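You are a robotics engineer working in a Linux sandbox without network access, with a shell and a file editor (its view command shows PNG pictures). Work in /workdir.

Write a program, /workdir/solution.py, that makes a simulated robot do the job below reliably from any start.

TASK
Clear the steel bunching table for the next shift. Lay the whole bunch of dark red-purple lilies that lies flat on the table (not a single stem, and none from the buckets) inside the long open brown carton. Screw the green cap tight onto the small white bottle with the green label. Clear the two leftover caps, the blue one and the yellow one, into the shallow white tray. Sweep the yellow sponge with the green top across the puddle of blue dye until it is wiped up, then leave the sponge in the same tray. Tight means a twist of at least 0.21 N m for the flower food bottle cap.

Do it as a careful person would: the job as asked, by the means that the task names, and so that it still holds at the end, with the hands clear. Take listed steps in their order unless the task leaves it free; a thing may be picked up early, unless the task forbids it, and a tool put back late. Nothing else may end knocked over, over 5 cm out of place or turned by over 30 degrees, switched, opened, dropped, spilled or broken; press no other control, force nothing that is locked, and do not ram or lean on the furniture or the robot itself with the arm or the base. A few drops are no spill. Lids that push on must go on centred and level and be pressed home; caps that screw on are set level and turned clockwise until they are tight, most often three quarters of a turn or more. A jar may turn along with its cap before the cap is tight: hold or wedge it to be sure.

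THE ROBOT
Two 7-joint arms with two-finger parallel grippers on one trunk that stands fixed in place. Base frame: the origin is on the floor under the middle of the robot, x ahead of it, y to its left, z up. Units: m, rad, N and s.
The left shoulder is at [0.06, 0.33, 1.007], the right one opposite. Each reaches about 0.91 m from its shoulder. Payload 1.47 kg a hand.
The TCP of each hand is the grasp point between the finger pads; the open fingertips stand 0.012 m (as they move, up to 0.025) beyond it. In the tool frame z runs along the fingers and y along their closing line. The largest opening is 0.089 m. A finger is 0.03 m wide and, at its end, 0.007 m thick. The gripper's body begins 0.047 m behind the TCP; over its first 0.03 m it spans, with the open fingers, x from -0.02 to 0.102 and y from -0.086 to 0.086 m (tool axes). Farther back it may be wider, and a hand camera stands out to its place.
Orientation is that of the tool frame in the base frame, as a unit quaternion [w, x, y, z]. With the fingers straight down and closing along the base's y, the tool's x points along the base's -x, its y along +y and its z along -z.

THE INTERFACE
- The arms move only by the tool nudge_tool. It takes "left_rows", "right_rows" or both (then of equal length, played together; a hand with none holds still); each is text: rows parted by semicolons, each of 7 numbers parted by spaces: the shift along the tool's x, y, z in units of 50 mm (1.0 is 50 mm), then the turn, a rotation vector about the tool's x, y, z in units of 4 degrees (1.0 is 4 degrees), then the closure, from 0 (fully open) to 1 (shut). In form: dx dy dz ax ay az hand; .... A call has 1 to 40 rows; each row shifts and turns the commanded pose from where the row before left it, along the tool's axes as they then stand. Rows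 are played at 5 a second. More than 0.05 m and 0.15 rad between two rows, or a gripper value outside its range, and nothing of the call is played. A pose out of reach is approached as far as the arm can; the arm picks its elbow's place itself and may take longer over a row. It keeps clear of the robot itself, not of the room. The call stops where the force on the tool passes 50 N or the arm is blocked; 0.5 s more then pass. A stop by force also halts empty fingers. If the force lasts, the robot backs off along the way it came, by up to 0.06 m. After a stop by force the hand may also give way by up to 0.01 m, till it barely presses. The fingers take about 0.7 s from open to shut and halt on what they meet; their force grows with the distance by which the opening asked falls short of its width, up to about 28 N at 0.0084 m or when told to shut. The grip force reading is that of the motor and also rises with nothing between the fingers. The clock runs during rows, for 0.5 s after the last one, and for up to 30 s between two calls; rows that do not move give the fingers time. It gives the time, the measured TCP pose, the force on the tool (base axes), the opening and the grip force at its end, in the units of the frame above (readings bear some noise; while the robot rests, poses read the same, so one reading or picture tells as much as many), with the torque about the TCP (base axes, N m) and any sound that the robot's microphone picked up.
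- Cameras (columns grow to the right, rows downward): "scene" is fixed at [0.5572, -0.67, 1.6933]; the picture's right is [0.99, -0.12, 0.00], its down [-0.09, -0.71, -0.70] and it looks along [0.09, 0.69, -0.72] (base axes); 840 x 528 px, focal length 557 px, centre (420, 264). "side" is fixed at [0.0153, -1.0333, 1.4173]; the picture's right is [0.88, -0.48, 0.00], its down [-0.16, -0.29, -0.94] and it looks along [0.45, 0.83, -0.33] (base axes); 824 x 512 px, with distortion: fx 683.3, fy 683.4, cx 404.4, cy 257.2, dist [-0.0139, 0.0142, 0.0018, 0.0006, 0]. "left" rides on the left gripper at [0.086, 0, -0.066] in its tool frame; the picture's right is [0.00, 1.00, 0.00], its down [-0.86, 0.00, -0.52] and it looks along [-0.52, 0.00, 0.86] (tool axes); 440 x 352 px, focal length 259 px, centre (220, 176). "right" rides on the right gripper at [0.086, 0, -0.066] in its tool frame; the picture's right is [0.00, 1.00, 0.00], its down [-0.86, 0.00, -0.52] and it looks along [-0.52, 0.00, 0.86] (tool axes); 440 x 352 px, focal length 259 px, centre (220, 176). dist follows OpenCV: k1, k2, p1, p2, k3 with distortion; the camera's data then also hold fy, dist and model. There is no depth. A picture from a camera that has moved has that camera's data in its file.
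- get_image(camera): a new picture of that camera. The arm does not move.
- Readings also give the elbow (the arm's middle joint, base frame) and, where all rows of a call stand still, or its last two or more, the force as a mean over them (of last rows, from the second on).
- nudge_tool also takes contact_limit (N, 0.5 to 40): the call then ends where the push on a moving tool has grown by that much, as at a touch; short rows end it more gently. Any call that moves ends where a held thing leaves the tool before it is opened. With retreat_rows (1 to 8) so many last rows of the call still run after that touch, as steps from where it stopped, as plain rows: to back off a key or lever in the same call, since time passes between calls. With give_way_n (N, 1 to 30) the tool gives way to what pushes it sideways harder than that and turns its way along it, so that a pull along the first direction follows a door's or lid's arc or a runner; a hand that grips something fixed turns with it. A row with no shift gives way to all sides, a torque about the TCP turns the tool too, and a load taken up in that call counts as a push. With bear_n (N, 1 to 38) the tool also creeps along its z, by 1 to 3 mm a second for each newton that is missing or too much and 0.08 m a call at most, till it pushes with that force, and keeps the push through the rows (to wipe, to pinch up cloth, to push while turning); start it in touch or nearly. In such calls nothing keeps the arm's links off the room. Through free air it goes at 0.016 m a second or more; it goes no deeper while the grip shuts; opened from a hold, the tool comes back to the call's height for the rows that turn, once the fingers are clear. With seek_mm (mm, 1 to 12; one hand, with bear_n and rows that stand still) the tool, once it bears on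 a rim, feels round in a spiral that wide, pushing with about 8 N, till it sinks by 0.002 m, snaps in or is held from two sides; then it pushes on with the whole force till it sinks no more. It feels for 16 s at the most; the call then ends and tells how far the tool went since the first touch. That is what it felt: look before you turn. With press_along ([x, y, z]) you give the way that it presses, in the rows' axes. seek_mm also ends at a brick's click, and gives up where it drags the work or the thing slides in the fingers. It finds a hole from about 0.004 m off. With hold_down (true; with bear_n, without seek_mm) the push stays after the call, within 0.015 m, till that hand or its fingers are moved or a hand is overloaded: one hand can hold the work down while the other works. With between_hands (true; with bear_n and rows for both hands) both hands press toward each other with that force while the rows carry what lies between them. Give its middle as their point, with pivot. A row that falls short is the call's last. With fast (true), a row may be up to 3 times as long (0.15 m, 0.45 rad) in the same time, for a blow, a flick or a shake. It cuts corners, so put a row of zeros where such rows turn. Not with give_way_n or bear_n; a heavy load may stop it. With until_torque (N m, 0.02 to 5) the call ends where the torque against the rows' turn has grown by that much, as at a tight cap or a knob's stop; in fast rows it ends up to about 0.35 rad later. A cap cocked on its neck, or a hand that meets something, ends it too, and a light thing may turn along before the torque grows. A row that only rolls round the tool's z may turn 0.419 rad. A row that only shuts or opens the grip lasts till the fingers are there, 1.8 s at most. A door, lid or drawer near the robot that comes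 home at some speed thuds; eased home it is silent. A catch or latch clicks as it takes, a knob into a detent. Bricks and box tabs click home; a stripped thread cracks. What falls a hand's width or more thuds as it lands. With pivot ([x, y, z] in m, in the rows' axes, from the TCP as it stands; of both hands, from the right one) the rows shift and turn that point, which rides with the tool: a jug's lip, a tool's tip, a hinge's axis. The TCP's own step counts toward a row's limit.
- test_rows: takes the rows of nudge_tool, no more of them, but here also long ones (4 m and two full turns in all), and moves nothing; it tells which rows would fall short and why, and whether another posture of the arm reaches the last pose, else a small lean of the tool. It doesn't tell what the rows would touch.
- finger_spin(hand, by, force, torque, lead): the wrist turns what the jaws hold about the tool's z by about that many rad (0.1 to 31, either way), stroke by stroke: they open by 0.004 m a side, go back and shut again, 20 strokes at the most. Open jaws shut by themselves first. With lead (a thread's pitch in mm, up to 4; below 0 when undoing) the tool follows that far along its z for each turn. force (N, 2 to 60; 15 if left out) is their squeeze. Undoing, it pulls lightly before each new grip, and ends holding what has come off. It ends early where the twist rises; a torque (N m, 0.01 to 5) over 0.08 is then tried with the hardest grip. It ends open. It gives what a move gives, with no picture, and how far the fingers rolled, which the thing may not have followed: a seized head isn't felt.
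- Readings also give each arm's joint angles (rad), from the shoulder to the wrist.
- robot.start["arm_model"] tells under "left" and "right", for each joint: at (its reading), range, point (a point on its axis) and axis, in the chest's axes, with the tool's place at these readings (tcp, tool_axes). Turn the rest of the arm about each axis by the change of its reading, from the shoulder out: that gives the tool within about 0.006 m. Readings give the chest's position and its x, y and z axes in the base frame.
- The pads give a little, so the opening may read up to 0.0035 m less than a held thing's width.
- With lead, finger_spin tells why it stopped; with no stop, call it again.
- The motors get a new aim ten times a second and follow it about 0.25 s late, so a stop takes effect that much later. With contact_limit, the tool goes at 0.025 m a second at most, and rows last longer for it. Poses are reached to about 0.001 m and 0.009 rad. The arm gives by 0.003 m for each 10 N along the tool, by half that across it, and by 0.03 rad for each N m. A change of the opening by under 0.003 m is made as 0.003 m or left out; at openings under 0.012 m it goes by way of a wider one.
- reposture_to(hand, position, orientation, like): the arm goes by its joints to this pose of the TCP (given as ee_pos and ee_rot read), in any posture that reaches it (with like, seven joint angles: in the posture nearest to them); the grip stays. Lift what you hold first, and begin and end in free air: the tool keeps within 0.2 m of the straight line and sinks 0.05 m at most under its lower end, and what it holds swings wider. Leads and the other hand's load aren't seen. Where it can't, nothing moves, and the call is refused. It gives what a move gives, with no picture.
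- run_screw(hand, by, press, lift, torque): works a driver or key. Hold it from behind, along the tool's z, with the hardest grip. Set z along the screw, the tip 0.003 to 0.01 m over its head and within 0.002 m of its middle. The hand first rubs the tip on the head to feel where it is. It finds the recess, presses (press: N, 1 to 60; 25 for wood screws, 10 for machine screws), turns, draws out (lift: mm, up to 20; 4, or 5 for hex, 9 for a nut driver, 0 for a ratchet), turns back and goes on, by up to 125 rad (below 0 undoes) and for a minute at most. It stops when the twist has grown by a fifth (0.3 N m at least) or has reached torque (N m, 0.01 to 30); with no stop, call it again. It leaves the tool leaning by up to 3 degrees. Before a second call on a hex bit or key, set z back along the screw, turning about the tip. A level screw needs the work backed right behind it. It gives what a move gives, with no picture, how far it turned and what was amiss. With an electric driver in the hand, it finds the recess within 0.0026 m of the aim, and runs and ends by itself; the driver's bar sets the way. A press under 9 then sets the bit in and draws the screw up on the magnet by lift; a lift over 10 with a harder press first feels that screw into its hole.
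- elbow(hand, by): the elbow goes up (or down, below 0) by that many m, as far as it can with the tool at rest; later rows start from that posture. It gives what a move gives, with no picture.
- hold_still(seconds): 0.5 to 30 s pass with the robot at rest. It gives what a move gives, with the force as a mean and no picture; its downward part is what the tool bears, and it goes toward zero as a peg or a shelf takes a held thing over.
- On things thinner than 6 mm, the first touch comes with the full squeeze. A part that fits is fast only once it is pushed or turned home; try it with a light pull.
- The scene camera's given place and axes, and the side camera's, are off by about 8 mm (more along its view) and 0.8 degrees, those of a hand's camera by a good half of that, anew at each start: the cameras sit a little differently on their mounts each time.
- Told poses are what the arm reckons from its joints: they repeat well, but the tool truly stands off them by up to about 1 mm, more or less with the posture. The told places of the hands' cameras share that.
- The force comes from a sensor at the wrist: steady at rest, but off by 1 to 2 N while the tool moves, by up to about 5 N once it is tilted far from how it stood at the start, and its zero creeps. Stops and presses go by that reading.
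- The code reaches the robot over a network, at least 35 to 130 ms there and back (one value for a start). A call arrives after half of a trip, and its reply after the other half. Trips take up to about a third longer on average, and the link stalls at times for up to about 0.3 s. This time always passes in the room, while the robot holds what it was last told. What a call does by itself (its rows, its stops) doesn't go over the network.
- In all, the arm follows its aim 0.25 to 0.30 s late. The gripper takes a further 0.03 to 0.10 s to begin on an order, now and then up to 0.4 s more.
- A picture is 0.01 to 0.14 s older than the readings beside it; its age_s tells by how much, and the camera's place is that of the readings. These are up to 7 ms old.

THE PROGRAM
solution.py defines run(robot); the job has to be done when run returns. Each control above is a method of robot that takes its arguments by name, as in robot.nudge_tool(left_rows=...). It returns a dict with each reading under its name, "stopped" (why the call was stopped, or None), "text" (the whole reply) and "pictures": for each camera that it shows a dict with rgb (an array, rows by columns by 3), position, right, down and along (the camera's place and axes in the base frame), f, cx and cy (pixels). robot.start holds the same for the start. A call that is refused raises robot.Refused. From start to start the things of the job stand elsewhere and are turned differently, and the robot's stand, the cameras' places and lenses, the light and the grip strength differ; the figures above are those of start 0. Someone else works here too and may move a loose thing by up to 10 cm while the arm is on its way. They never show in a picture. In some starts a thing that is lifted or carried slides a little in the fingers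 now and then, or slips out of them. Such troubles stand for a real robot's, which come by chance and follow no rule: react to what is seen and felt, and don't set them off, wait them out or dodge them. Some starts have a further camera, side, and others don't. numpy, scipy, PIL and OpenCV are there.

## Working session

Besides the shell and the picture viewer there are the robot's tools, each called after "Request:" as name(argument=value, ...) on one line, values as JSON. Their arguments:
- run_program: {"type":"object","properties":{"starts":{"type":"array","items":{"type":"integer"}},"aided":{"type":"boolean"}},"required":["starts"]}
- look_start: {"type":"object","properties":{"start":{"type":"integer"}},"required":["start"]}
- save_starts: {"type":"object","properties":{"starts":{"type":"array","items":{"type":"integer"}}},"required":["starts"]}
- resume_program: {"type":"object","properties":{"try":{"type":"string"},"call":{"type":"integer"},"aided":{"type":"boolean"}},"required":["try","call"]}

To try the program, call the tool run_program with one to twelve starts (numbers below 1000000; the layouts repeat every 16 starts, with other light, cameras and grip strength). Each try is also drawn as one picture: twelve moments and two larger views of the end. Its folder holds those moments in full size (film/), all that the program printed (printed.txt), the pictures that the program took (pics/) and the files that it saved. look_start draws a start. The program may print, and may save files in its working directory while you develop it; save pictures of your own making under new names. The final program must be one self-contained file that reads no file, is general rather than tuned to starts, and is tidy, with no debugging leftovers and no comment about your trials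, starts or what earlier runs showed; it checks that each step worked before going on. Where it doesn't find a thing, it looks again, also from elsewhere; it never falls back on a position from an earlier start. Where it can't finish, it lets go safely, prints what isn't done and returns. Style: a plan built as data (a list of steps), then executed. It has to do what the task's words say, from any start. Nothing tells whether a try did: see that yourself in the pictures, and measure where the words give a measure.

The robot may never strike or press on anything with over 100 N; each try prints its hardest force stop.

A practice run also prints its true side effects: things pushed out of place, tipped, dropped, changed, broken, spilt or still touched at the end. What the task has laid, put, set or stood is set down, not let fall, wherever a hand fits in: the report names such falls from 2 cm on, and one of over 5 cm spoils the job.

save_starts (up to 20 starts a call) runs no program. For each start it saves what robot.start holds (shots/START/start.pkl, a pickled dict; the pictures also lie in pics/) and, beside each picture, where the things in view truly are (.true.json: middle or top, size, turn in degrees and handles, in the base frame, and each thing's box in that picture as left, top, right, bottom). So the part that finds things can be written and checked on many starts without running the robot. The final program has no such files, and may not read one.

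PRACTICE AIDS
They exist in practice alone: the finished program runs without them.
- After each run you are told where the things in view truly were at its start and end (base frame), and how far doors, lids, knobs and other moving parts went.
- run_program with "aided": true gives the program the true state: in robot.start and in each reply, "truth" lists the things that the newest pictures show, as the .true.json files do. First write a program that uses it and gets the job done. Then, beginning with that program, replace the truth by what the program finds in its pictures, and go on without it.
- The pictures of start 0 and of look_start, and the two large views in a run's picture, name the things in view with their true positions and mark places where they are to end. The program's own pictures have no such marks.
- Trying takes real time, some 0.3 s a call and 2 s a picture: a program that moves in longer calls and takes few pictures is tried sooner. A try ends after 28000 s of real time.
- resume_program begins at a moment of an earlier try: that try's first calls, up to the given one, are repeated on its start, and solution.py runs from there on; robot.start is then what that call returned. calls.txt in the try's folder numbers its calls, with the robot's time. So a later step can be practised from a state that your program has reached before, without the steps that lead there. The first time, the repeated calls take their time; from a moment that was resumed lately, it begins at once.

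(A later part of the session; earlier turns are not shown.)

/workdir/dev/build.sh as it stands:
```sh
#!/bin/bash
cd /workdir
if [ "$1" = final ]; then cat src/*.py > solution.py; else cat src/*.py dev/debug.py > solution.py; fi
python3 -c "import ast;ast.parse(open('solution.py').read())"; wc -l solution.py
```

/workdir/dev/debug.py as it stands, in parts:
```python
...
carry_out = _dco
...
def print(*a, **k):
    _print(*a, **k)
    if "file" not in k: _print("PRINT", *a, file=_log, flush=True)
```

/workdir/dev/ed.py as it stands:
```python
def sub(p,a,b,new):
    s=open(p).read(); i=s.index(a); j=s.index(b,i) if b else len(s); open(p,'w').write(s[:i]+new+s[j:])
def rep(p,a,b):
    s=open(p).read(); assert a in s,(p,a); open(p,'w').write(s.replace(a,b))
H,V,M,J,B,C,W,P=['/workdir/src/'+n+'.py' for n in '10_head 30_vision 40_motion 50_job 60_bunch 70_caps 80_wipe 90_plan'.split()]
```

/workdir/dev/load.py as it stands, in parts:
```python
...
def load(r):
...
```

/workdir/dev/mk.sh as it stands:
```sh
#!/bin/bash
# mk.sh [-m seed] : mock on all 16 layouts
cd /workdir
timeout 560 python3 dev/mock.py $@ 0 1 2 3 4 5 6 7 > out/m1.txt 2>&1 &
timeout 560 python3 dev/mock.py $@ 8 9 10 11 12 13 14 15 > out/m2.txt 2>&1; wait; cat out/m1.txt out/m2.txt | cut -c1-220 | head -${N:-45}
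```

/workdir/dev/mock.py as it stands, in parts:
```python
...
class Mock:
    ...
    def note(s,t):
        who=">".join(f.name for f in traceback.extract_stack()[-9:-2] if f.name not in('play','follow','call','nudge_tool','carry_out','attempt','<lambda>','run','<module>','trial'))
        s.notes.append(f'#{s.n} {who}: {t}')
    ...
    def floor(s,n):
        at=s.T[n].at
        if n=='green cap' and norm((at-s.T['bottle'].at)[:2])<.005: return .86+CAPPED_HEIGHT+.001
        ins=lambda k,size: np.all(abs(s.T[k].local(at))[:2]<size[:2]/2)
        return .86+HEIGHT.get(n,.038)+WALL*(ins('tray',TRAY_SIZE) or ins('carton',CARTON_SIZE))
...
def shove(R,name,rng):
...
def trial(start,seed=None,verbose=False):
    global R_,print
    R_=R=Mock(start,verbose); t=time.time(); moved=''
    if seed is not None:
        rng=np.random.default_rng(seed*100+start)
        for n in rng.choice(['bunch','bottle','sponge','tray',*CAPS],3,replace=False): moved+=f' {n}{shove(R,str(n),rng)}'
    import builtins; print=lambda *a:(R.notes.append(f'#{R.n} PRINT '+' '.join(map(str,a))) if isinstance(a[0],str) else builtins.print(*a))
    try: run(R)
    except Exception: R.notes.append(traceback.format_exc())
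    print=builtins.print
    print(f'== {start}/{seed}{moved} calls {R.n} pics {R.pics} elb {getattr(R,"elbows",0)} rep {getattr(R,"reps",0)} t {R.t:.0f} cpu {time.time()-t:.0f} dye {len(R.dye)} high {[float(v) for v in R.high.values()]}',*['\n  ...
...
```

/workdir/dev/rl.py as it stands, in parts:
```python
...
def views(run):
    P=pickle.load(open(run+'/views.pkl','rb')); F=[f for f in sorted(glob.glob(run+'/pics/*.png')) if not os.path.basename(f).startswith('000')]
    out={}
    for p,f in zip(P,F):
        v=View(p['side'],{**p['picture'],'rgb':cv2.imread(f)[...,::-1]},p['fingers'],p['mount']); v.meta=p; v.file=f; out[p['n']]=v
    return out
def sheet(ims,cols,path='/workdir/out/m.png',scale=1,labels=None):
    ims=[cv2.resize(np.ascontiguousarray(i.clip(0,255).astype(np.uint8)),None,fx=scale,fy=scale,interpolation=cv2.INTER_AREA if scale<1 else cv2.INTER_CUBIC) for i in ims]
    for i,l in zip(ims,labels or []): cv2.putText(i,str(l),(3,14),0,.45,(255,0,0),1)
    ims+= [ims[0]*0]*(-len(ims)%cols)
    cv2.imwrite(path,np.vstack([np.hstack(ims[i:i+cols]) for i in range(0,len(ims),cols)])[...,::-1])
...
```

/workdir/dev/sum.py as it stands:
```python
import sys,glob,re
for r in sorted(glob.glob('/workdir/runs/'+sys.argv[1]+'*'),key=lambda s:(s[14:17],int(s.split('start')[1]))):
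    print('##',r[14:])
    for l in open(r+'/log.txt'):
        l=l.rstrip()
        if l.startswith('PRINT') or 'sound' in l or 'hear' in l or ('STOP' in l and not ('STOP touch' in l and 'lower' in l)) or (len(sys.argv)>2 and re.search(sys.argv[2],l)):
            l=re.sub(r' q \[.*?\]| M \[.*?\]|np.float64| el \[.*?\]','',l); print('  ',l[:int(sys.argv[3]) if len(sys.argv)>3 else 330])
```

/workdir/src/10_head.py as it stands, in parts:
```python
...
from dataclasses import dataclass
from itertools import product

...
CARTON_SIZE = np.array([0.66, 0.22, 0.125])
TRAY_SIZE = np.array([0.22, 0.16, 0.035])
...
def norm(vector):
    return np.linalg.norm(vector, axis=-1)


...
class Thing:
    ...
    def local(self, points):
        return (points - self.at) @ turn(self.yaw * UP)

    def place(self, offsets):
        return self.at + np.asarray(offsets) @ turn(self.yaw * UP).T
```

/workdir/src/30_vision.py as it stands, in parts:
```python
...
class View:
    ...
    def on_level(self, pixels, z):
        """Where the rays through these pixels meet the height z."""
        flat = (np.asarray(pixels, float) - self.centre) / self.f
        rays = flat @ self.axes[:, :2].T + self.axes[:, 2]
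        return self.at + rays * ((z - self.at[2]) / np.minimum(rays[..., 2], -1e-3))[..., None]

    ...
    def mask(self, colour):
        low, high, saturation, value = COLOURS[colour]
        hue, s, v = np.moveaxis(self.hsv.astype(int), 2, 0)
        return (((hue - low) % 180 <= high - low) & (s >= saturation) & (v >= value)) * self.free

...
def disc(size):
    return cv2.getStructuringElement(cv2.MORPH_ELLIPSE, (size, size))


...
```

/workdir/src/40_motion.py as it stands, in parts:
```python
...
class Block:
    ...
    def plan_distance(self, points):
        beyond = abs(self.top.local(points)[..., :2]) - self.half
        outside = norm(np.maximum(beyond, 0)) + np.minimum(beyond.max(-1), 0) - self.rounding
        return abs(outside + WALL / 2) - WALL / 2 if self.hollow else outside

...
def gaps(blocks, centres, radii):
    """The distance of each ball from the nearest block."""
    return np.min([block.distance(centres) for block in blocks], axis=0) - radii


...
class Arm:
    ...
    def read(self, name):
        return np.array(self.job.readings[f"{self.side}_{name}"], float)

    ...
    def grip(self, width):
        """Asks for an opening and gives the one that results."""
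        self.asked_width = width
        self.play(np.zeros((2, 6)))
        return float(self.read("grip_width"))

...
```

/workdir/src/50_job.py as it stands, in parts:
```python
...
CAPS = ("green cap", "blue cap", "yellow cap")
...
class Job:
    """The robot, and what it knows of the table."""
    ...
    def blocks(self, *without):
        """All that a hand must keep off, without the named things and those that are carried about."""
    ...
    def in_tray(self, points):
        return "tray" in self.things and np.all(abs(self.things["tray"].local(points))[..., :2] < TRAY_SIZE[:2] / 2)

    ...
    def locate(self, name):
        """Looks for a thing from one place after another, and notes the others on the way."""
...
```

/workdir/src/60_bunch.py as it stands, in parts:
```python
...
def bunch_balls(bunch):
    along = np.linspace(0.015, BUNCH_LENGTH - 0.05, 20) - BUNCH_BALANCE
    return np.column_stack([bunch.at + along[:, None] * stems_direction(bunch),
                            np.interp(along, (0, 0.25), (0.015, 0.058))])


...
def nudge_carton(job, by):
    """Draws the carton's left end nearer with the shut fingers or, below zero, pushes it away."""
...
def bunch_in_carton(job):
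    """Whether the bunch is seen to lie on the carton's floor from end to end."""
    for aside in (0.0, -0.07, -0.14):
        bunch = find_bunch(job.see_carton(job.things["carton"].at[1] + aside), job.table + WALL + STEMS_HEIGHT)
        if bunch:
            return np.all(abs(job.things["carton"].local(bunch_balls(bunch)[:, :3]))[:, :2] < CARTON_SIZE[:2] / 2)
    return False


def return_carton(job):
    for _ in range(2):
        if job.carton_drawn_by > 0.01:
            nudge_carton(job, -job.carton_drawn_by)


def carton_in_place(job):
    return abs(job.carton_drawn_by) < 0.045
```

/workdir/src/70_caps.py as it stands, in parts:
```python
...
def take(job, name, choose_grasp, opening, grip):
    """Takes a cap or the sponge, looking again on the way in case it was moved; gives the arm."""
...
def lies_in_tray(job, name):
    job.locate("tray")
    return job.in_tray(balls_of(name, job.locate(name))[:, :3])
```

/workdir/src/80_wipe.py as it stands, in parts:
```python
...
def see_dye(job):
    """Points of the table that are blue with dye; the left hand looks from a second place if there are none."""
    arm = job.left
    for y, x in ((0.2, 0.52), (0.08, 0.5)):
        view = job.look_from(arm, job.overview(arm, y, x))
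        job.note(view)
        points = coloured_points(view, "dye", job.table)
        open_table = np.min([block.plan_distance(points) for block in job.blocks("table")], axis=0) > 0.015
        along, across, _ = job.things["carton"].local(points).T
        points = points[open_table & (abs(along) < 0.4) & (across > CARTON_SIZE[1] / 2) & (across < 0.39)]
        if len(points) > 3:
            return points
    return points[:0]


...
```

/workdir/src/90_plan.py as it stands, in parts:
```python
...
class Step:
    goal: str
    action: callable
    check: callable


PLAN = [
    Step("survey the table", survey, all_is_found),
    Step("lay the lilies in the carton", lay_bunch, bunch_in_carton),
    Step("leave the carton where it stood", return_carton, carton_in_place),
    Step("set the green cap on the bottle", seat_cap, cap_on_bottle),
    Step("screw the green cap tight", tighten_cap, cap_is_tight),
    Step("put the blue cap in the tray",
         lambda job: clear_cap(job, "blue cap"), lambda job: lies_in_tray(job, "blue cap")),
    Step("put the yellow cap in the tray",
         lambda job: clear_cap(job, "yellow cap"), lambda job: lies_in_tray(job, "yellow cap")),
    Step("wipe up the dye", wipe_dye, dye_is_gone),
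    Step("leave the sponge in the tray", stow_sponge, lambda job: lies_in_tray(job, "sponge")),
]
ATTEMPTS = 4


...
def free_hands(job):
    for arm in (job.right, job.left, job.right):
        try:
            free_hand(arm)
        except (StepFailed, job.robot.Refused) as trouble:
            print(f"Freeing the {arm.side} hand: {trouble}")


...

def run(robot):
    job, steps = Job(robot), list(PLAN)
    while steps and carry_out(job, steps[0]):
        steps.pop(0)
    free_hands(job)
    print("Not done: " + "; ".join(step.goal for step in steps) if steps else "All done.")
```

```bash
cd /workdir; sed -n '/===== wipe up the dye$/,/not done yet/p' runs/015_start1008/log.txt | sed -E 's/ q \[[^]]*\]| el \[[^]]*\]| M \[[^]]*\]//g' | cut -c1-210; grep -h "STOP test" runs/015*/log.txt | head -2 | cut -c1-200
```

```text
===== wipe up the dye
#264 t389.4 look_from>park>go>move right n8  p [ 0.401 -0.451  1.217  0.006  0.668  0.   ] sl0.255 F [-0.2, 0.3, -0.3] w 0.0504 0.0  
#266 t392.1 see_dye>look_from>go>move left n10  p [0.52  0.2   1.219 0.004 0.662 0.005] sl0.195 F [-1.0, -0.9, -0.4] w 0.0888 0.0  
#267 LOOK left
    saw | sponge [ 0.5162 -0.0871] 166
#269 t396.2 look_from>park>go>move left n10  p [ 0.4    0.451  1.217  0.     0.664 -0.004] sl0.254 F [-0.7, -0.7, -0.1] w 0.0888 0.0  
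#270 t397.6 wipe_dye>take_sponge>take>locate>look_from>go right n1 {'hand': 'right', 'by': 0.2} p [ 0.401 -0.45   1.218  0.006  0.666  0.   ] sl0.254 F [-0.4, 0.7, -0.4] w 0.0504 0.0  {'right hand out of reach,
#272 t399.9 locate>look_from>go>move right n7  p [ 0.461 -0.27   1.219  0.     0.666  0.004] sl0.240 F [-0.5, 0.6, -0.6] w 0.0504 0.0  
#274 t402.0 locate>look_from>go>move right n7  p [ 0.521 -0.088  1.219  0.     0.664 -0.002] sl0.157 F [-0.1, 0.5, -0.5] w 0.0504 0.0  
#275 LOOK right
    saw | tray [ 0.577 -0.258] 0 | bottle [ 0.6342 -0.0885] 0 | sponge [ 0.516  -0.0883] 166 | blue cap [ 0.6417 -0.2235] 0 | yellow cap [ 0.6421 -0.2912] 0
#276 t404.9 wipe_dye>take_sponge>take>go right n1 {'hand': 'right', 'by': 0.2} p [ 0.521 -0.087  1.219  0.     0.664 -0.002] sl0.158 F [-0.2, 0.6, -0.5] w 0.0504 0.1  {'right hand out of reach, approached as fa
#278 t407.6 take_sponge>take>go>move right n10  p [ 0.51  -0.086  0.955 -0.246  0.527 -0.126] sl0.270 F [-0.3, 0.7, -0.6] w 0.0751 0.0  
#279 LOOK right
    saw | sponge [ 0.5169 -0.0888] 166
#280 t410.7 wipe_dye>take_sponge>take right n3 {'contact_limit': 3} p [ 0.511 -0.087  0.895 -0.235  0.521 -0.131] sl0.286 F [-0.2, 0.7, -0.5] w 0.0751 0.1  
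#281 t412.7 wipe_dye>take_sponge>take>grip right n2  p [ 0.511 -0.087  0.897 -0.237  0.526 -0.124] sl0.287 F [-1.0, 0.8, 3.1] w 0.0463 6.7  
#282 t413.7 wipe_dye>take_sponge>take>move right n2  p [ 0.511 -0.088  0.91  -0.237  0.523 -0.126] sl0.283 F [-0.4, 0.6, -0.6] w 0.0461 5.1  
    choose_stroke -> (array([0.5949, 0.0143, 0.897 , 0.4444, 0.4856, 0.2322]), array([0.5193, 0.1732, 0.897 , 0.4444, 0.4856, 0.2322])) 0.4s
#284 t417.1 wipe_dye>go>move right n10  p [ 0.527 -0.068  0.911  0.219  0.495  0.109] sl0.284 F [-0.5, 0.6, -0.4] w 0.0461 4.9  
#286 t419.8 wipe_dye>go>move right n10  p [0.595 0.014 0.912 0.446 0.486 0.237] sl0.197 F [-0.3, 0.3, -0.3] w 0.0461 5.5  
#287 t420.8 wipe_dye>lower right n1 {'contact_limit': 4.5} p [0.594 0.014 0.902 0.448 0.483 0.23 ] sl0.199 F [-0.2, 0.4, 0.0] w 0.0461 5.6  
#288 t422.8 wipe_dye>lower right n10 {'contact_limit': 3} p [0.595 0.015 0.899 0.437 0.489 0.227] sl0.198 F [-0.7, 0.2, 2.0] w 0.0463 5.7 STOP touch {'stopped in row 7 (right hand)': "the force on the tool chan
#289 t429.5 wipe_dye right n30 {'bear_n': 5, 'press_along': [-0.5126192844036332, 0.0008584274968933326, 0.8586155905641008]} p [0.593 0.018 0.895 0.448 0.49  0.236] sl0.200 F [-1.5, 2.5, 4.7] w 0.0468 6.4  
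#290 t430.8 wipe_dye>move right n2  p [0.596 0.011 0.908 0.443 0.48  0.228] sl0.197 F [-0.4, 0.2, -0.7] w 0.0461 5.2  
#292 t434.6 wipe_dye>bring_over_tray>go>move right n12  p [ 0.521 -0.069  0.935  0.127  0.455  0.027] sl0.265 F [-0.3, 0.7, -0.6] w 0.0461 5.4  
#294 t437.7 wipe_dye>bring_over_tray>go>move right n12  p [ 0.54  -0.258  0.943  0.149  0.526  0.08 ] sl0.334 F [-0.4, 0.6, -0.7] w 0.0461 5.6  
#296 t440.4 see_dye>look_from>go>move left n10  p [0.52  0.2   1.219 0.    0.664 0.   ] sl0.196 F [-0.8, -0.6, 0.2] w 0.0888 0.0  
#297 LOOK left
    saw
#299 t443.5 see_dye>look_from>go>move left n5  p [0.5   0.08  1.219 0.002 0.666 0.001] sl0.166 F [-1.1, -0.2, -0.2] w 0.0888 0.0  
#300 LOOK left
    saw | bottle [ 0.6331 -0.0873] 0 | blue cap [ 0.6422 -0.2239] 0
#301 t446.1 wipe_dye>park>go left n1 {'hand': 'left', 'by': 0.2} p [0.5   0.08  1.219 0.    0.666 0.   ] sl0.166 F [-1.3, -0.5, -0.5] w 0.0888 0.0  {'left hand out of reach, approached as far as the arm can': '
#303 t448.1 wipe_dye>park>go>move left n7  p [ 0.45   0.265  1.219 -0.002  0.666 -0.003] sl0.245 F [-1.0, -0.8, -0.5] w 0.0888 0.1  
#305 t450.2 wipe_dye>park>go>move left n7  p [0.399 0.45  1.218 0.004 0.66  0.003] sl0.253 F [-1.2, -0.7, -0.5] w 0.0888 0.1  
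PRINT To wipe up the dye: the dye is out of reach
#307 t453.1 free_hands>free_hand>go>move right n8  p [ 0.533 -0.174  0.954 -0.114  0.534 -0.049] sl0.307 F [-0.2, 0.7, -0.5] w 0.0461 4.8  
#309 t455.2 free_hands>free_hand>go>move right n7  p [ 0.511 -0.086  0.928 -0.241  0.53  -0.123] sl0.279 F [-0.1, 0.9, -0.3] w 0.0461 4.8  
#310 t456.9 free_hands>free_hand>lower right n1 {'contact_limit': 4.0} p [ 0.511 -0.087  0.902 -0.239  0.53  -0.123] sl0.287 F [-0.2, 0.7, 0.0] w 0.0461 5.6  
#311 t458.7 free_hands>free_hand>lower right n9 {'contact_limit': 2.5} p [ 0.511 -0.087  0.899 -0.241  0.53  -0.123] sl0.287 F [-0.3, 0.4, 1.9] w 0.0463 6.1 STOP touch {'stopped in row 6 (right hand)': "the for
#312 t460.1 free_hands>free_hand>let_go>grip right n2  p [ 0.511 -0.087  0.899 -0.241  0.53  -0.123] sl0.287 F [-0.3, 0.7, -0.3] w 0.0713 0.0  
#313 t461.3 free_hands>free_hand>move right n3  p [ 0.511 -0.087  0.958 -0.239  0.529 -0.123] sl0.270 F [-0.4, 0.7, -0.1] w 0.0713 0.1  
#315 t464.0 free_hand>park>go>move right n9  p [ 0.453 -0.279  1.095 -0.117  0.598 -0.057] sl0.330 F [-0.2, 0.8, -0.1] w 0.0713 0.1  
#317 t466.3 free_hand>park>go>move right n8  p [ 0.4   -0.45   1.217 -0.004  0.66  -0.001] sl0.253 F [-0.1, 0.7, 0.0] w 0.0713 0.2  
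PRINT To wipe up the dye: not done yet
#1 STOP test {'stopped': None, 'text': 'every row is in reach', 'every row is in reach': '', 'pictures': {}}
#3 STOP test {'stopped': None, 'text': 'every row is in reach', 'every row is in reach': '', 'pictures': {}}
```

```bash
cd /workdir && cat > dev/t10.py <<'E'
exec(open('/workdir/dev/rl.py').read().split("if __name__")[0])
V=views('/workdir/runs/015_start1008'); ims=[]
for n in(267,297,300): ims.append(V[n].rgb)
for n in(267,297,300):
    v=V[n]; m=cv2.morphologyEx(v.mask('dye'),cv2.MORPH_OPEN,disc(3)); i=v.rgb.copy(); i[cv2.dilate(m,disc(3))>0]=(255,0,0); ims.append(i)
    k,lab=cv2.connectedComponents(m)
    for j in range(1,k):
        r,c=np.nonzero(lab==j); print(n,len(r),int(c.mean()),int(r.mean()),v.on_level(np.array([c.mean(),r.mean()]),.86),np.median(v.hsv[r,c],0))
sheet(ims,3)
E
python3 dev/t10.py
```

```text
267 1819 275 204 [0.5617 0.0981 0.86  ] [108. 105. 132.]
300 516 388 147 [ 0.6459 -0.2327  0.86  ] [109. 212. 171.]
```

```bash
cd /workdir && cat > /tmp/e6.py <<'E'
exec(open('/workdir/dev/ed.py').read())
rep(W,'''        open_table = np.min([block.plan_distance(points) for block in job.blocks("table")], axis=0) > 0.015
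''','''        sight_lines = np.linspace(points, (points + view.at) / 2, 25)
        open_table = (gaps(job.blocks("table"), sight_lines, 0).min(0) > 0.013) & ~job.in_tray(points)
''')
rep(J,'''        return "tray" in self.things and np.all(abs(self.things["tray"].local(points))[..., :2] < TRAY_SIZE[:2] / 2)''','''        return "tray" in self.things and self.things["tray"].surrounds(points, TRAY_SIZE)''')
rep(H,'''    def place(self, offsets):''','''    def surrounds(self, points, size):
        return np.all(abs(self.local(points))[..., :2] < size[:2] / 2, axis=-1)

    def place(self, offsets):''')
rep(C,'job.locate(name))[:, :3])','job.locate(name))[:, :3]).all()')
rep(B,'''np.all(abs(job.things["carton"].local(bunch_balls(bunch)[:, :3]))[:, :2] < CARTON_SIZE[:2] / 2)''','''job.things["carton"].surrounds(bunch_balls(bunch)[:, :3], CARTON_SIZE).all()''')
sub(B,'def return_carton(job):',None,'''def return_carton(job):
    if not carton_in_place(job):
        nudge_carton(job, -job.carton_drawn_by)


def carton_in_place(job):
    return job.carton_drawn_by < 0.01

''')
sub(P,'''    check: callable''','''ATTEMPTS''','''    check: callable
    vital: bool = False     # without it, it isn't safe to go on


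PLAN = [
    Step("survey the table", survey, all_is_found, vital=True),
    Step("lay the lilies in the carton", lay_bunch, bunch_in_carton, vital=True),
    Step("leave the carton where it stood", return_carton, carton_in_place),
    Step("set the green cap on the bottle", seat_cap, cap_on_bottle, vital=True),
    Step("screw the green cap tight", tighten_cap, cap_is_tight, vital=True),
    Step("put the blue cap in the tray",
         partial(clear_cap, name="blue cap"), partial(lies_in_tray, name="blue cap")),
    Step("put the yellow cap in the tray",
         partial(clear_cap, name="yellow cap"), partial(lies_in_tray, name="yellow cap")),
    Step("wipe up the dye", wipe_dye, dye_is_gone),
    Step("leave the sponge in the tray", stow_sponge, partial(lies_in_tray, name="sponge")),
]
''')
sub(P,'def run(robot):',None,'''def run(robot):
    job, undone = Job(robot), list(PLAN)
    for step in PLAN:
        if carry_out(job, step):
            undone.remove(step)
        elif step.vital:
            break
    free_hands(job)
    print("Not done: " + "; ".join(step.goal for step in undone) if undone else "All done.")
''')
rep(H,'from itertools','from functools import partial\nfrom itertools')
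E
grep -q "sight_lines" src/80_wipe.py || python3 /tmp/e6.py; dev/build.sh; python3 dev/mock.py 0 4 | cut -c1-200; python3 dev/sum.py 015 "feel_for_seat|finger_spin|'torque'|choose_lay|lower_bunch|'contact_limit': 8" 200 | grep -v "STOP test"
```

```text
1733 solution.py
== 0/None calls 325 pics 41 elb 27 rep 1 t 356 cpu 10 dye 0 high [0.18, 0.19, 0.0, 0.06, 0.06, 0.05]
== 4/None calls 357 pics 43 elb 33 rep 1 t 399 cpu 14 dye 0 high [0.18, 0.19, 0.01, 0.05, 0.06, 0.05]
## 015_start1008
       choose_lay -> Lay(behind=0.015, pitch=(0.030036243658120843), pose=array([ 0.8712,  0.0858,  0.906 , -1.7528,  0.6181, -0.2487]), gap=(0.0)) 0.2s
   #98 t142.9 lay_bunch>lower_bunch>move left n4 {'contact_limit': 5} p [ 0.866  0.087  0.976 -1.755  0.618 -0.247] sl0.008 F [-0.4, 0.0, -2.7] w 0.0288 27.6
   #99 t146.1 lay_bunch>lower_bunch>lower left n3 {'contact_limit': 4.0} p [ 0.872  0.086  0.91  -1.753  0.613 -0.253] sl0.011 F [-0.4, -0.3, -2.6] w 0.0288 27.8
   #100 t147.9 lay_bunch>lower_bunch>lower left n9 {'contact_limit': 2.5} p [ 0.872  0.086  0.908 -1.752  0.615 -0.254] sl0.011 F [-0.9, 0.0, -1.4] w 0.0288 27.9 STOP touch {'stopped in row 6 (left hand)
   #125 t181.3 seat_cap>feel_for_seat>move left n4  p [ 0.629 -0.086  1.069 -0.627  0.285 -0.209] sl0.039 F [-0.7, 0.0, 0.2] w 0.0377 16.5
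   #126 t182.2 seat_cap>feel_for_seat>lower left n1 {'contact_limit': 3.5} p [ 0.63  -0.088  1.061 -0.628  0.288 -0.199] sl0.041 F [-0.3, 0.2, 0.1] w 0.0377 17.1
   #127 t185.5 seat_cap>feel_for_seat>lower left n13 {'contact_limit': 2} p [ 0.63  -0.087  1.047 -0.628  0.288 -0.208] sl0.047 F [0.0, -0.6, 0.1] w 0.0377 17.3 STOP touch {'stopped in row 13 (left hand)
   #158 t246.4 tighten_cap>turn_cap right n1 {'hand': 'right', 'by': 6.3, 'force': 20, 'torque': 0.3, 'lead': 3} p [ 0.636 -0.089  1.045 -0.142 -0.002 -0.002] sl0.031 F [-0.3, 0.0, -0.2] w 0.0564 0.1 STO
   PRINT To wipe up the dye: the dye is out of reach
   PRINT To wipe up the dye: not done yet
   PRINT To wipe up the dye: the dye is out of reach
   PRINT To wipe up the dye: not done yet
   PRINT To wipe up the dye: the dye is out of reach
   PRINT To wipe up the dye: not done yet
   PRINT To wipe up the dye: the dye is out of reach
   PRINT To wipe up the dye: not done yet
   PRINT Not done: wipe up the dye; leave the sponge in the tray
## 015_start1012
       choose_lay -> Lay(behind=0.09, pitch=(0.08503131988311771), pose=array([ 0.8984,  0.1653,  0.9356, -1.6761,  0.6424, -0.2485]), gap=(0.037699614266770536)) 0.8s
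   #85 t118.4 lay_bunch>nudge_carton left n2 {'contact_limit': 8} p [ 0.768  0.221  0.999 -0.004  0.485 -0.005] sl0.086 F [0.5, 0.3, 1.2] w 0.0196 0.2
       choose_lay -> Lay(behind=0.015, pitch=(0.24504115479519356), pose=array([ 0.8817,  0.098 ,  0.9052, -1.7489,  0.5858, -0.4273]), gap=(3.439890254774283e-14)) 0.3s
   #114 t164.8 lay_bunch>lower_bunch>move left n4 {'contact_limit': 5} p [ 0.872  0.099  0.974 -1.752  0.577 -0.431] sl0.007 F [-0.2, 0.6, -2.4] w 0.0275 27.4
   #115 t168.1 lay_bunch>lower_bunch>lower left n3 {'contact_limit': 4.0} p [ 0.881  0.097  0.911 -1.753  0.589 -0.43 ] sl0.006 F [-0.7, 0.7, -3.0] w 0.0275 28.1
   #116 t170.3 lay_bunch>lower_bunch>lower left n10 {'contact_limit': 2.5} p [ 0.882  0.099  0.905 -1.748  0.587 -0.428] sl0.006 F [-0.1, 0.3, -1.7] w 0.0275 28.1 STOP touch {'stopped in row 8 (left hand
   #130 t192.1 return_carton>nudge_carton left n2 {'contact_limit': 8} p [0.762 0.22  0.959 0.051 0.873 0.039] sl0.170 F [-0.9, 0.7, 0.4] w 0.0201 0.0
   #154 t223.1 seat_cap>feel_for_seat>move left n4  p [ 0.671 -0.03   1.07  -0.538  0.6   -0.358] sl0.117 F [-0.7, 0.9, 0.1] w 0.0372 17.3
   #155 t224.0 seat_cap>feel_for_seat>lower left n1 {'contact_limit': 3.5} p [ 0.67  -0.03   1.062 -0.538  0.595 -0.352] sl0.119 F [0.0, 1.2, -0.3] w 0.0372 16.7
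   #156 t227.3 seat_cap>feel_for_seat>lower left n14 {'contact_limit': 2} p [ 0.671 -0.03   1.048 -0.538  0.595 -0.352] sl0.123 F [-1.2, 1.2, 1.2] w 0.0372 16.5
   #189 t292.9 tighten_cap>turn_cap right n1 {'hand': 'right', 'by': 6.3, 'force': 20, 'torque': 0.3, 'lead': 3} p [ 0.647 -0.069  1.043 -0.058  0.008  0.002] sl0.017 F [-0.1, -0.7, -0.4] w 0.0564 0.0 ST
   PRINT All done.
## 015_start1019
       choose_lay -> Lay(behind=0.09, pitch=(0.09999999999999987), pose=array([ 0.9043,  0.0658,  0.9629, -1.7043,  0.8555, -0.3029]), gap=(0.06386234644120074)) 1.0s
   #76 t113.2 lay_bunch>nudge_carton left n2 {'contact_limit': 8} p [ 0.766  0.12   1.002 -0.     0.495  0.004] sl0.064 F [1.6, -0.1, 1.3] w 0.0195 0.1
       choose_lay -> Lay(behind=0.09, pitch=(0.1), pose=array([ 0.88  ,  0.0705,  0.9133, -1.6774,  0.6477, -0.2625]), gap=(0.013016079952202563)) 0.9s
   #108 t163.3 lay_bunch>lower_bunch>move left n5 {'contact_limit': 5} p [ 0.868  0.075  0.984 -1.678  0.647 -0.262] sl0.008 F [0.6, 0.3, -2.6] w 0.0277 27.7
   #109 t166.6 lay_bunch>lower_bunch>lower left n3 {'contact_limit': 4.0} p [ 0.879  0.072  0.918 -1.684  0.645 -0.262] sl0.004 F [0.5, 0.2, -2.6] w 0.0277 28.0
   #110 t169.2 lay_bunch>lower_bunch>lower left n10 {'contact_limit': 2.5} p [ 0.88   0.07   0.907 -1.675  0.649 -0.256] sl0.004 F [0.6, 0.3, -2.9] w 0.0277 28.2
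   #123 t190.2 return_carton>nudge_carton left n2 {'contact_limit': 8} p [0.757 0.119 0.961 0.042 0.871 0.037] sl0.146 F [-0.1, 0.7, -0.3] w 0.0195 0.0
   #155 t232.8 seat_cap>feel_for_seat>move right n4  p [ 0.727 -0.189  1.07   0.206  0.347  0.084] sl0.060 F [-0.3, -1.6, 0.2] w 0.0376 16.8
   #156 t233.7 seat_cap>feel_for_seat>lower right n1 {'contact_limit': 3.5} p [ 0.727 -0.19   1.063  0.208  0.345  0.086] sl0.063 F [0.1, -1.0, 0.0] w 0.0376 16.8
   #157 t235.5 seat_cap>feel_for_seat>lower right n14 {'contact_limit': 2} p [ 0.726 -0.19   1.058  0.206  0.345  0.084] sl0.066 F [-0.1, -1.1, 0.9] w 0.0376 17.1 STOP touch {'stopped in row 6 (right han
   #158 t236.3 seat_cap>feel_for_seat>move right n1  p [ 0.726 -0.188  1.063  0.208  0.345  0.086] sl0.063 F [0.2, -1.2, 0.3] w 0.0376 16.6
   #159 t237.1 seat_cap>feel_for_seat>lower right n1 {'contact_limit': 3.5} p [ 0.729 -0.19   1.063  0.208  0.353  0.083] sl0.064 F [0.0, -0.9, -0.2] w 0.0376 16.4
   #160 t239.1 seat_cap>feel_for_seat>lower right n13 {'contact_limit': 2} p [ 0.729 -0.19   1.058  0.208  0.353  0.083] sl0.066 F [-0.1, -1.1, 1.0] w 0.0376 17.1 STOP touch {'stopped in row 7 (right han
   #161 t239.9 seat_cap>feel_for_seat>move right n1  p [ 0.728 -0.188  1.064  0.198  0.348  0.081] sl0.062 F [0.0, -0.9, 0.1] w 0.0376 17.0
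   #162 t240.7 seat_cap>feel_for_seat>lower right n1 {'contact_limit': 3.5} p [ 0.728 -0.189  1.063  0.208  0.345  0.086] sl0.063 F [-0.4, -1.4, 0.4] w 0.0376 16.7
   #163 t242.7 seat_cap>feel_for_seat>lower right n13 {'contact_limit': 2} p [ 0.728 -0.189  1.058  0.206  0.345  0.084] sl0.064 F [-0.4, -1.1, 0.6] w 0.0376 16.4 STOP touch {'stopped in row 7 (right han
   #164 t243.5 seat_cap>feel_for_seat>move right n1  p [ 0.727 -0.187  1.063  0.208  0.345  0.084] sl0.063 F [0.1, -0.9, 0.0] w 0.0376 16.7
   #165 t244.3 seat_cap>feel_for_seat>lower right n1 {'contact_limit': 3.5} p [ 0.725 -0.189  1.063  0.208  0.345  0.086] sl0.064 F [-0.1, -0.9, 0.3] w 0.0376 16.4
   #166 t246.4 seat_cap>feel_for_seat>lower right n14 {'contact_limit': 2} p [ 0.725 -0.189  1.058  0.206  0.345  0.084] sl0.067 F [-0.4, -1.0, 0.8] w 0.0376 17.1 STOP touch {'stopped in row 8 (right han
   #167 t247.2 seat_cap>feel_for_seat>move right n1  p [ 0.727 -0.188  1.063  0.208  0.345  0.086] sl0.063 F [-0.3, -1.2, 0.4] w 0.0376 17.2
   #168 t248.0 seat_cap>feel_for_seat>lower right n1 {'contact_limit': 3.5} p [ 0.725 -0.191  1.063  0.2    0.354  0.08 ] sl0.067 F [-0.3, -1.2, 0.4] w 0.0376 16.4
   #169 t251.3 seat_cap>feel_for_seat>lower right n14 {'contact_limit': 2} p [ 0.724 -0.19   1.049  0.206  0.347  0.084] sl0.072 F [-0.3, -0.8, -0.1] w 0.0376 17.0 STOP touch {'stopped in row 14 (right h
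   #199 t312.1 tighten_cap>turn_cap right n1 {'hand': 'right', 'by': 6.3, 'force': 20, 'torque': 0.3, 'lead': 3} p [ 0.691 -0.196  1.046 -0.313 -0.011 -0.004] sl0.009 F [-0.3, 0.0, 0.2] w 0.0564 0.0 STOP
   PRINT All done.
## 015_start52341
       choose_lay -> Lay(behind=0.015, pitch=(0.27570380661868965), pose=array([ 0.8596,  0.0399,  0.905 , -1.7913,  0.5416, -0.475 ]), gap=(0.0)) 0.2s
   #101 t150.2 lay_bunch>lower_bunch>move left n4 {'contact_limit': 5} p [ 0.852  0.043  0.975 -1.795  0.541 -0.479] sl0.008 F [2.2, -0.3, -0.8] w 0.0293 22.7
   #102 t153.6 lay_bunch>lower_bunch>lower left n3 {'contact_limit': 4.0} p [ 0.859  0.04   0.91  -1.789  0.543 -0.471] sl0.008 F [1.9, -0.7, -0.5] w 0.0293 23.0
   #103 t155.4 lay_bunch>lower_bunch>lower left n9 {'contact_limit': 2.5} p [ 0.86   0.04   0.907 -1.784  0.544 -0.476] sl0.008 F [2.4, -0.5, 0.8] w 0.0293 22.5 STOP touch {'stopped in row 6 (left hand)'
   #129 t191.9 seat_cap>feel_for_seat>move left n3  p [ 0.634 -0.093  1.07  -0.635  0.286 -0.212] sl0.032 F [0.9, -0.1, 1.2] w 0.0372 17.8
   #130 t192.9 seat_cap>feel_for_seat>lower left n1 {'contact_limit': 3.5} p [ 0.634 -0.092  1.061 -0.626  0.284 -0.2  ] sl0.034 F [1.0, -0.6, 0.8] w 0.0372 18.7
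   #131 t196.2 seat_cap>feel_for_seat>lower left n13 {'contact_limit': 2} p [ 0.634 -0.092  1.047 -0.632  0.285 -0.203] sl0.040 F [0.5, 0.0, 1.3] w 0.0372 17.8 STOP touch {'stopped in row 13 (left hand)'
   #163 t260.0 tighten_cap>turn_cap right n1 {'hand': 'right', 'by': 6.3, 'force': 20, 'torque': 0.3, 'lead': 3} p [ 0.634 -0.094  1.043 -0.116  0.004 -0.   ] sl0.036 F [0.8, 0.4, -0.2] w 0.0552 0.1 STOP
   #245 t377.7 put_in_tray>bring_over_tray>go>move right n11  p [0.594 0.02  0.922 0.407 0.419 0.314] sl0.190 F [0.9, -0.1, -0.9] w 0.0332 0.0 STOP stopped in row 9 (right hand): the held thing left the 
   PRINT To put the yellow cap in the tray: the yellow cap slipped out
   PRINT To put the yellow cap in the tray: not done yet
   PRINT All done.
```

```bash
cd /workdir && cat > dev/mv.py <<'E'
"""sightings that differ from the layout's first places before the thing is handled"""
import sys,glob,re,json,numpy as np
NAMES={'alstroemeria bunch':'bunch','open bouquet carton':'carton','flower food bottle':'bottle','flower food bottle cap':'green cap','blue dye bottle cap':'blue cap','buffer bottle cap':'yellow cap','ornament tray':'tray','sponge':'sponge'}
DONE={'lay the lilies':'bunch','set the green':'green cap','put the blue':'blue cap','put the yellow':'yellow cap','wipe up':'sponge'}
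for r in sorted(glob.glob('/workdir/runs/'+sys.argv[1]+'*')):
    s=int(r.split('start')[1]); T={}
    for f in glob.glob(f'/workdir/shots/{s%16}/pics/*.true.json'):
        for t in [v for v in json.load(open(f)).values() if isinstance(v,list)][0]:
            if t['name'] in NAMES and 'centre' in t: T[NAMES[t['name']]]=np.array(t['centre'][:2])
    T.setdefault('green cap',T['carton']+[-.19,.04]); T['bunch']=T['bunch']+[0,.028]; worst={}; cur=None
    for l in open(r+'/log.txt'):
        if l.startswith('====='): cur=next((v for k,v in DONE.items() if k in l),None)
        if cur and re.search(r'take(_bunch)?>grip.* w 0\.0[234]',l): T.pop(cur,None)
        for n,xy in re.findall(r'\| ([a-z ]+) \[([^]]*)\]',l) if l.startswith('    saw') else []:
            if n in T: worst[n]=max(worst.get(n,0),int(1000*np.linalg.norm(np.array(xy.split(),float)-T[n])))
    print(r[14:],{k:v for k,v in worst.items() if v>9})
E
python3 dev/mv.py 01[0125] | grep -v "{}"; cat dev/tr.py | head -20; ls runs/015_start1008; head -30 runs/015_start1008/calls.txt | tr '\n' ';'
```

```text
010_start0 {'tray': 12}
010_start11 {'tray': 11}
011_start10 {'bottle': 327}
011_start13 {'bottle': 332}
011_start14 {'bottle': 300}
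011_start15 {'bottle': 10}
011_start2 {'bottle': 415}
011_start3 {'bottle': 377}
011_start5 {'bottle': 306}
011_start6 {'bottle': 304}
011_start7 {'green cap': 10, 'yellow cap': 10, 'bottle': 504, 'tray': 14}
011_start8 {'bottle': 356}
011_start9 {'bottle': 305}
012_start19 {'bottle': 372}
012_start20 {'bottle': 420}
012_start21 {'bottle': 310}
012_start22 {'tray': 10}
012_start23 {'bottle': 502}
012_start24 {'bottle': 351}
012_start25 {'bottle': 303}
012_start26 {'green cap': 11, 'blue cap': 14, 'yellow cap': 13}
012_start27 {'sponge': 13, 'tray': 96, 'bottle': 365}
015_start1008 {'tray': 14, 'bottle': 10, 'sponge': 10, 'green cap': 10}
"""true movements per run: python3 dev/tr.py 011"""
import sys,glob,pickle,numpy as np
for r in sorted(glob.glob('/workdir/runs/'+sys.argv[1]+'*'),key=lambda s:(s[14:17],int(s.split('start')[1]))):
    seen={}; out=[]
    for p in pickle.load(open(r+'/views.pkl','rb')):
        for t in p['truth'] or []:
            if 'centre' not in t: continue
            n=t['name']; c=np.array(t['centre'])
            if n in seen and np.linalg.norm(c-seen[n])>.006 and (len(sys.argv)>2 or np.linalg.norm(c-seen[n])<.15): out.append(f"#{p['n']} {n[:4]}{n[-3:]} {(c-seen[n]).round(3).tolist()} t{t.get('tilt')}")
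            seen[n]=c
    print(r[14:],' | '.join(out))
calls.txt
film
film.png
log.txt
pics
printed.txt
solution.py
views.pkl
1 0.1 s test_rows;2 3.1 s nudge_tool;3 3.2 s test_rows;4 6.0 s nudge_tool;5 6.1 s test_rows;6 8.9 s nudge_tool;7 9.0 s test_rows;8 12.0 s nudge_tool;9 12.1 s test_rows;10 14.9 s nudge_tool;11 15.0 s test_rows;12 17.8 s nudge_tool;13 17.9 s get_image;14 18.0 s get_image;15 18.1 s test_rows;16 20.5 s nudge_tool;17 21.6 s elbow;18 21.7 s test_rows;19 23.9 s nudge_tool;20 24.0 s get_image;21 26.6 s elbow;22 26.6 s test_rows;23 29.0 s nudge_tool;24 29.1 s get_image;25 31.6 s elbow;26 31.6 s test_rows;27 34.3 s nudge_tool;28 34.3 s get_image;29 34.5 s test_rows;30 37.1 s nudge_tool;
```

```bash
cd /workdir && cat > /tmp/e7.py <<'E'
exec(open('/workdir/dev/ed.py').read())
K='/workdir/dev/mock.py'
rep(K,'''        for n in rng.choice(['bunch',''','''        if seed>=100:
            todo={str(n):(int(rng.integers(0,5)) if seed<200 else int(rng.integers(2,7))) for n in rng.choice(['bunch','sponge',*CAPS]+['bottle','tray']*(seed<200),2,replace=False)}
            def hook(s):
                st=traceback.extract_stack(); names=[f.name for f in st]; f=sys._getframe(); cur=None
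                while f:
                    if f.f_code.co_name=='take' and 'locate' not in names: cur=f.f_locals['name']
                    f=f.f_back
                if 'take_bunch' in names and 'locate' not in names: cur='bunch'
                if 'hold_bottle' in names or 'seat_cap' in names and 'take' not in names and seed%2: cur='bottle'
                if 'bring_over_tray' in names: cur='tray'
                held={v[0]:h for h,v in s.held.items() if v}
                if seed>=200:
                    for n in held:
                        if n in todo:
                            todo[n]-=1
                            if todo[n]<=0:
                                del todo[n]; s.held[held[n]]=None; s.T[n].at=s.T[n].at+rng.normal(size=3)*.012; s.T[n].at[2]=s.floor(n); s.note(f'SLIP {n} {s.T[n].at}')
                elif cur in todo and cur not in held and 'go' in names and (todo.pop(cur) or 1):
                    d=shove(s,cur,rng); s.note(f'MOVED {cur} {d}')
                    for n in CAPS:
                        if d is not None and (cur=='bottle' and s.T[n].at[2]>1 or cur=='tray' and .878<s.T[n].at[2]<.882) and n not in held: s.T[n].at=s.T[n].at+[*d,0]
            R.hook=hook
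        else:
          for n in rng.choice(['bunch',''')
E
python3 /tmp/e7.py; cat > dev/mf.sh <<'E'
#!/bin/bash
cd /workdir; N=400 dev/mk.sh -m $1 | grep -v "not done yet\|^--\|HIT carton -0.001\|slipped out" | sed -E 's/#[0-9]+ //; s/[a-z_>]*: (MOVED|SLIP)/\1/; s/ calls.* dye/ dye/; s/ high.*//; s/^ +//' | uniq | cut -c1-110 | tr '\n' '|' | sed 's/|==/\n==/g'; echo
E
chmod +x dev/mf.sh; dev/mf.sh 100; dev/mf.sh 101; dev/mf.sh 200
```

```text
== 0/100 dye 0|MOVED bunch [0.012 0.056] |MOVED blue cap [-0.056  0.055]
== 1/100 dye 0|MOVED green cap [-0.032  0.053] |MOVED bottle [-0.     0.087] |tighten_cap>hold_bottle>go>move: HIT bottle -0.033 |look_from>park>go>move: HIT bottle -0.026
== 2/100 dye 0|MOVED bottle [ 0.063 -0.045] |MOVED yellow cap [-0.021 -0.051]
== 3/100 dye 0|MOVED yellow cap [-0.038 -0.039] |MOVED sponge [0.003 0.061]
== 4/100 dye 256|MOVED green cap [-0.032  0.053] |MOVED bottle [0.017 0.072] |tighten_cap>hold_bottle>go>move: HIT bottle -0.015 |look_from>park>go>move: HIT bottle -0.006 |PRINT To screw the green cap tight: there is no room to hold the bottle |PRINT Not done: screw the green cap tight; put the blue cap in the tray; put the yellow cap in the tray; wipe 
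== 5/100 dye 0|MOVED green cap [-0.038  0.014] |MOVED sponge [ 0.031 -0.078]
== 6/100 dye 0|MOVED bunch [0.016 0.041] |MOVED green cap [-0.04   0.021]
== 7/100 dye 13|MOVED bunch [-0.02   0.068] |MOVED bottle [-0.019  0.073] |tighten_cap>hold_bottle>go>move: HIT bottle -0.016 |look_from>park>go>move: HIT bottle -0.012 |PRINT To wipe up the dye: the dye is out of reach |PRINT Not done: wipe up the dye
== 8/100 dye 0|MOVED green cap [-0.055 -0.003] |MOVED yellow cap [-0.005 -0.079]
== 9/100 dye 0|MOVED blue cap [-0.008  0.064] |MOVED yellow cap [-0.006 -0.045]
== 10/100 dye 0|MOVED bunch [0.04  0.018] |MOVED blue cap [-0.085 -0.017]
== 11/100 dye 0|MOVED blue cap [-0.041 -0.033] |MOVED yellow cap [-0.018 -0.084]
== 12/100 dye 256|MOVED bunch [-0.002  0.046] |PRINT To lay the lilies in the carton: the bunch is not to be seen |PRINT Not done: lay the lilies in the carton; leave the carton where it stood; set the green cap on the bottle
== 13/100 dye 0|MOVED green cap [-0.059  0.037] |MOVED blue cap [0.017 0.045]
== 14/100 dye 0|MOVED bunch [-0.051  0.033] |MOVED sponge [0.019 0.08 ]
== 15/100 dye 0|MOVED bottle [0.03  0.073] |tighten_cap>hold_bottle>go>move: HIT bottle -0.020 |look_from>park>go>move: HIT bottle -0.004 |MOVED blue cap [-0.077 -0.03 ]|
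== 0/101 dye 0|MOVED green cap [ 0.035 -0.044] |MOVED blue cap [ 0.017 -0.038]
== 1/101 dye 0|MOVED bunch [0.019 0.053] |MOVED bottle [-0.004  0.053] |seat_cap>go>move: HIT bottle -0.018 |seat_cap>go>move: HIT bottle -0.001
== 2/101 dye 0|MOVED bottle [ 0.053 -0.011] |PRINT To set the green cap on the bottle: the bottle is out of reach |MOVED blue cap [-0.082 -0.019]
== 3/101 dye 0|MOVED blue cap [-0.071  0.031] |MOVED tray [ 0.021 -0.05 ]
== 4/101 dye 0|MOVED bottle [ 0.025 -0.042] |PRINT To set the green cap on the bottle: the bottle is out of reach |MOVED yellow cap [-0.009 -0.099]
== 5/101 dye 0|MOVED bunch [-0.033  0.069] |MOVED tray [0.004 0.062] |clear_cap>put_in_tray>lower: HIT tray -0.006 |clear_cap>put_in_tray>move: HIT tray -0.005 |PRINT To put the blue cap in the tray: there is no room to take the blue cap |PRINT Not done: put the blue cap in the tray
== 6/101 dye 0|MOVED green cap [0.032 0.043] |MOVED blue cap [0.001 0.048]
== 7/101 dye 0|MOVED bottle [0.043 0.004] |PRINT To set the green cap on the bottle: the bottle is out of reach |free_hands>free_hand>move: HIT bottle -0.003 |MOVED yellow cap [-0.042  0.053]
== 8/101 dye 0|MOVED green cap [ 0.03  -0.027] |MOVED bottle [-0.056  0.014]
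== 9/101 dye 0|MOVED green cap [-0.045  0.042] |MOVED bottle [ 0.036 -0.028]
== 10/101 dye 0|MOVED yellow cap [-0.056  0.065] |MOVED sponge [0.023 0.069]
== 11/101 dye 0|MOVED blue cap [0.021 0.049] |MOVED yellow cap [0.021 0.04 ]
== 12/101 dye 0|MOVED green cap [-0.06   0.008] |MOVED sponge [0.01  0.089]
== 13/101 dye 0|MOVED bunch [-0.013  0.084] |MOVED green cap [-0.058  0.038]
== 14/101 dye 256|MOVED green cap [ 0.034 -0.093] |PRINT To set the green cap on the bottle: there is no room to take the green cap |PRINT Not done: set the green cap on the bottle; screw the green cap tight; put the blue cap in the tray; put 
== 15/101 dye 0|MOVED blue cap [-0.09  -0.021] |MOVED yellow cap [-0.02  -0.042]|
== 0/200 dye 256|SLIP green cap [ 0.643 -0.079  0.876] |seat_cap>feel_for_seat>lower: HIT bottle -0.011 |PRINT To set the green cap on the bottle: the green cap is not to be seen |PRINT Not done: set the green cap on the bottle; screw the green cap tight; put the blue cap in the tray; put 
== 1/200 dye 256|SLIP bunch [0.847 0.048 0.902] |SLIP green cap [ 0.68  -0.151  0.876] |PRINT To set the green cap on the bottle: the green cap is not to be seen |PRINT Not done: set the green cap on the bottle; screw the green cap tight; put the blue cap in the tray; put 
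== 2/200 dye 0|SLIP blue cap [0.73  0.216 0.876] |clear_cap>put_in_tray>bring_over_tray>go>can_follow: would fall short [ 0.9  1.3 -1.7  1.5 -1.8 -0.9  3. ] |put_in_tray>bring_over_tray>go>unwind: SHORT right 0.015 q [ 0.4  0.9 -1.6  0.7 -2.  -1.4  3. ] |PRINT To put the blue cap in the tray: the right arm has no room to unwind |free_hands>free_hand>go>can_follow: would fall short [ 0.5  1.  -1.6  0.7 -1.9 -1.3  3. ] |free_hands>free_hand>go>unwind: SHORT right 0.007 q [ 0.2  1.  -1.8  0.4 -1.6 -1.5  3. ] |free_hands>free_hand>lower: SHORT right 0.059 q [ 0.   1.  -1.8 -0.  -1.6 -1.5  3. ] |free_hands>free_hand>lower: SHORT right 0.006 q [ 0.   1.  -1.8 -0.  -1.6 -1.5  3. ] |free_hands>free_hand>lower: SHORT right 0.006 q [-0.   1.  -1.8 -0.  -1.6 -1.5  3. ] |free_hands>free_hand>lower: SHORT right 0.006 q [-0.   1.  -1.8 -0.  -1.6 -1.5  3. ]
== 3/200 dye 0|SLIP yellow cap [ 0.661 -0.279  0.88 ] |clear_cap>put_in_tray>lower: HIT yellow cap -0.011 |SLIP sponge [ 0.547 -0.055  0.892]
== 4/200 dye 0|SLIP blue cap [0.637 0.078 0.876] |SLIP sponge [0.607 0.013 0.892]
== 5/200 dye 0|SLIP bunch [0.536 0.267 0.898] |lay_bunch>move: HIT green cap -0.004 |SLIP sponge [ 0.559 -0.047  0.892]
== 6/200 dye 0|SLIP bunch [0.546 0.451 0.898] |SLIP sponge [ 0.519 -0.124  0.892]
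== 7/200 dye 0|clear_cap>put_in_tray>bring_over_tray>go>can_follow: would fall short [ 1.   1.3 -1.6  0.4 -1.6 -1.   3. ] |put_in_tray>bring_over_tray>go>unwind: SHORT left 0.028 q [ 1.1  0.9 -1.7  0.5 -1.7 -1.4  3. ] |SLIP yellow cap [ 0.549 -0.048  0.876] |PRINT To put the yellow cap in the tray: the yellow cap is not to be seen |PRINT To put the yellow cap in the tray: the yellow cap is not to be seen
== 8/200 dye 0|SLIP yellow cap [ 0.641 -0.266  0.88 ] |SLIP sponge [ 0.542 -0.039  0.892]
== 9/200 dye 0|SLIP bunch [0.504 0.273 0.898] |SLIP sponge [ 0.568 -0.031  0.892]
== 10/200 dye 0|SLIP blue cap [0.671 0.242 0.876] |SLIP yellow cap [0.662 0.138 0.876] 
== 11/200 dye 256|SLIP bunch [ 0.795 -0.032  0.902] |PRINT To lay the lilies in the carton: the bunch is not to be seen |PRINT Not done: lay the lilies in the carton; leave the carton where it stood; set the green cap on the bottle
== 12/200 dye 0|SLIP bunch [0.848 0.017 0.902] |SLIP green cap [ 0.619 -0.019  0.876] 
== 13/200 dye 0|SLIP yellow cap [ 0.668 -0.193  0.88 ] |SLIP sponge [0.585 0.037 0.892]
== 14/200 dye 0|SLIP green cap [ 0.651 -0.028  0.876] |SLIP yellow cap [ 0.497 -0.018  0.876] 
== 15/200 dye 256|SLIP bunch [0.784 0.055 0.902] |PRINT To lay the lilies in the carton: the bunch is not to be seen |PRINT Not done: lay the lilies in the carton; leave the carton where it stood; set the green cap on the bottle|
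```

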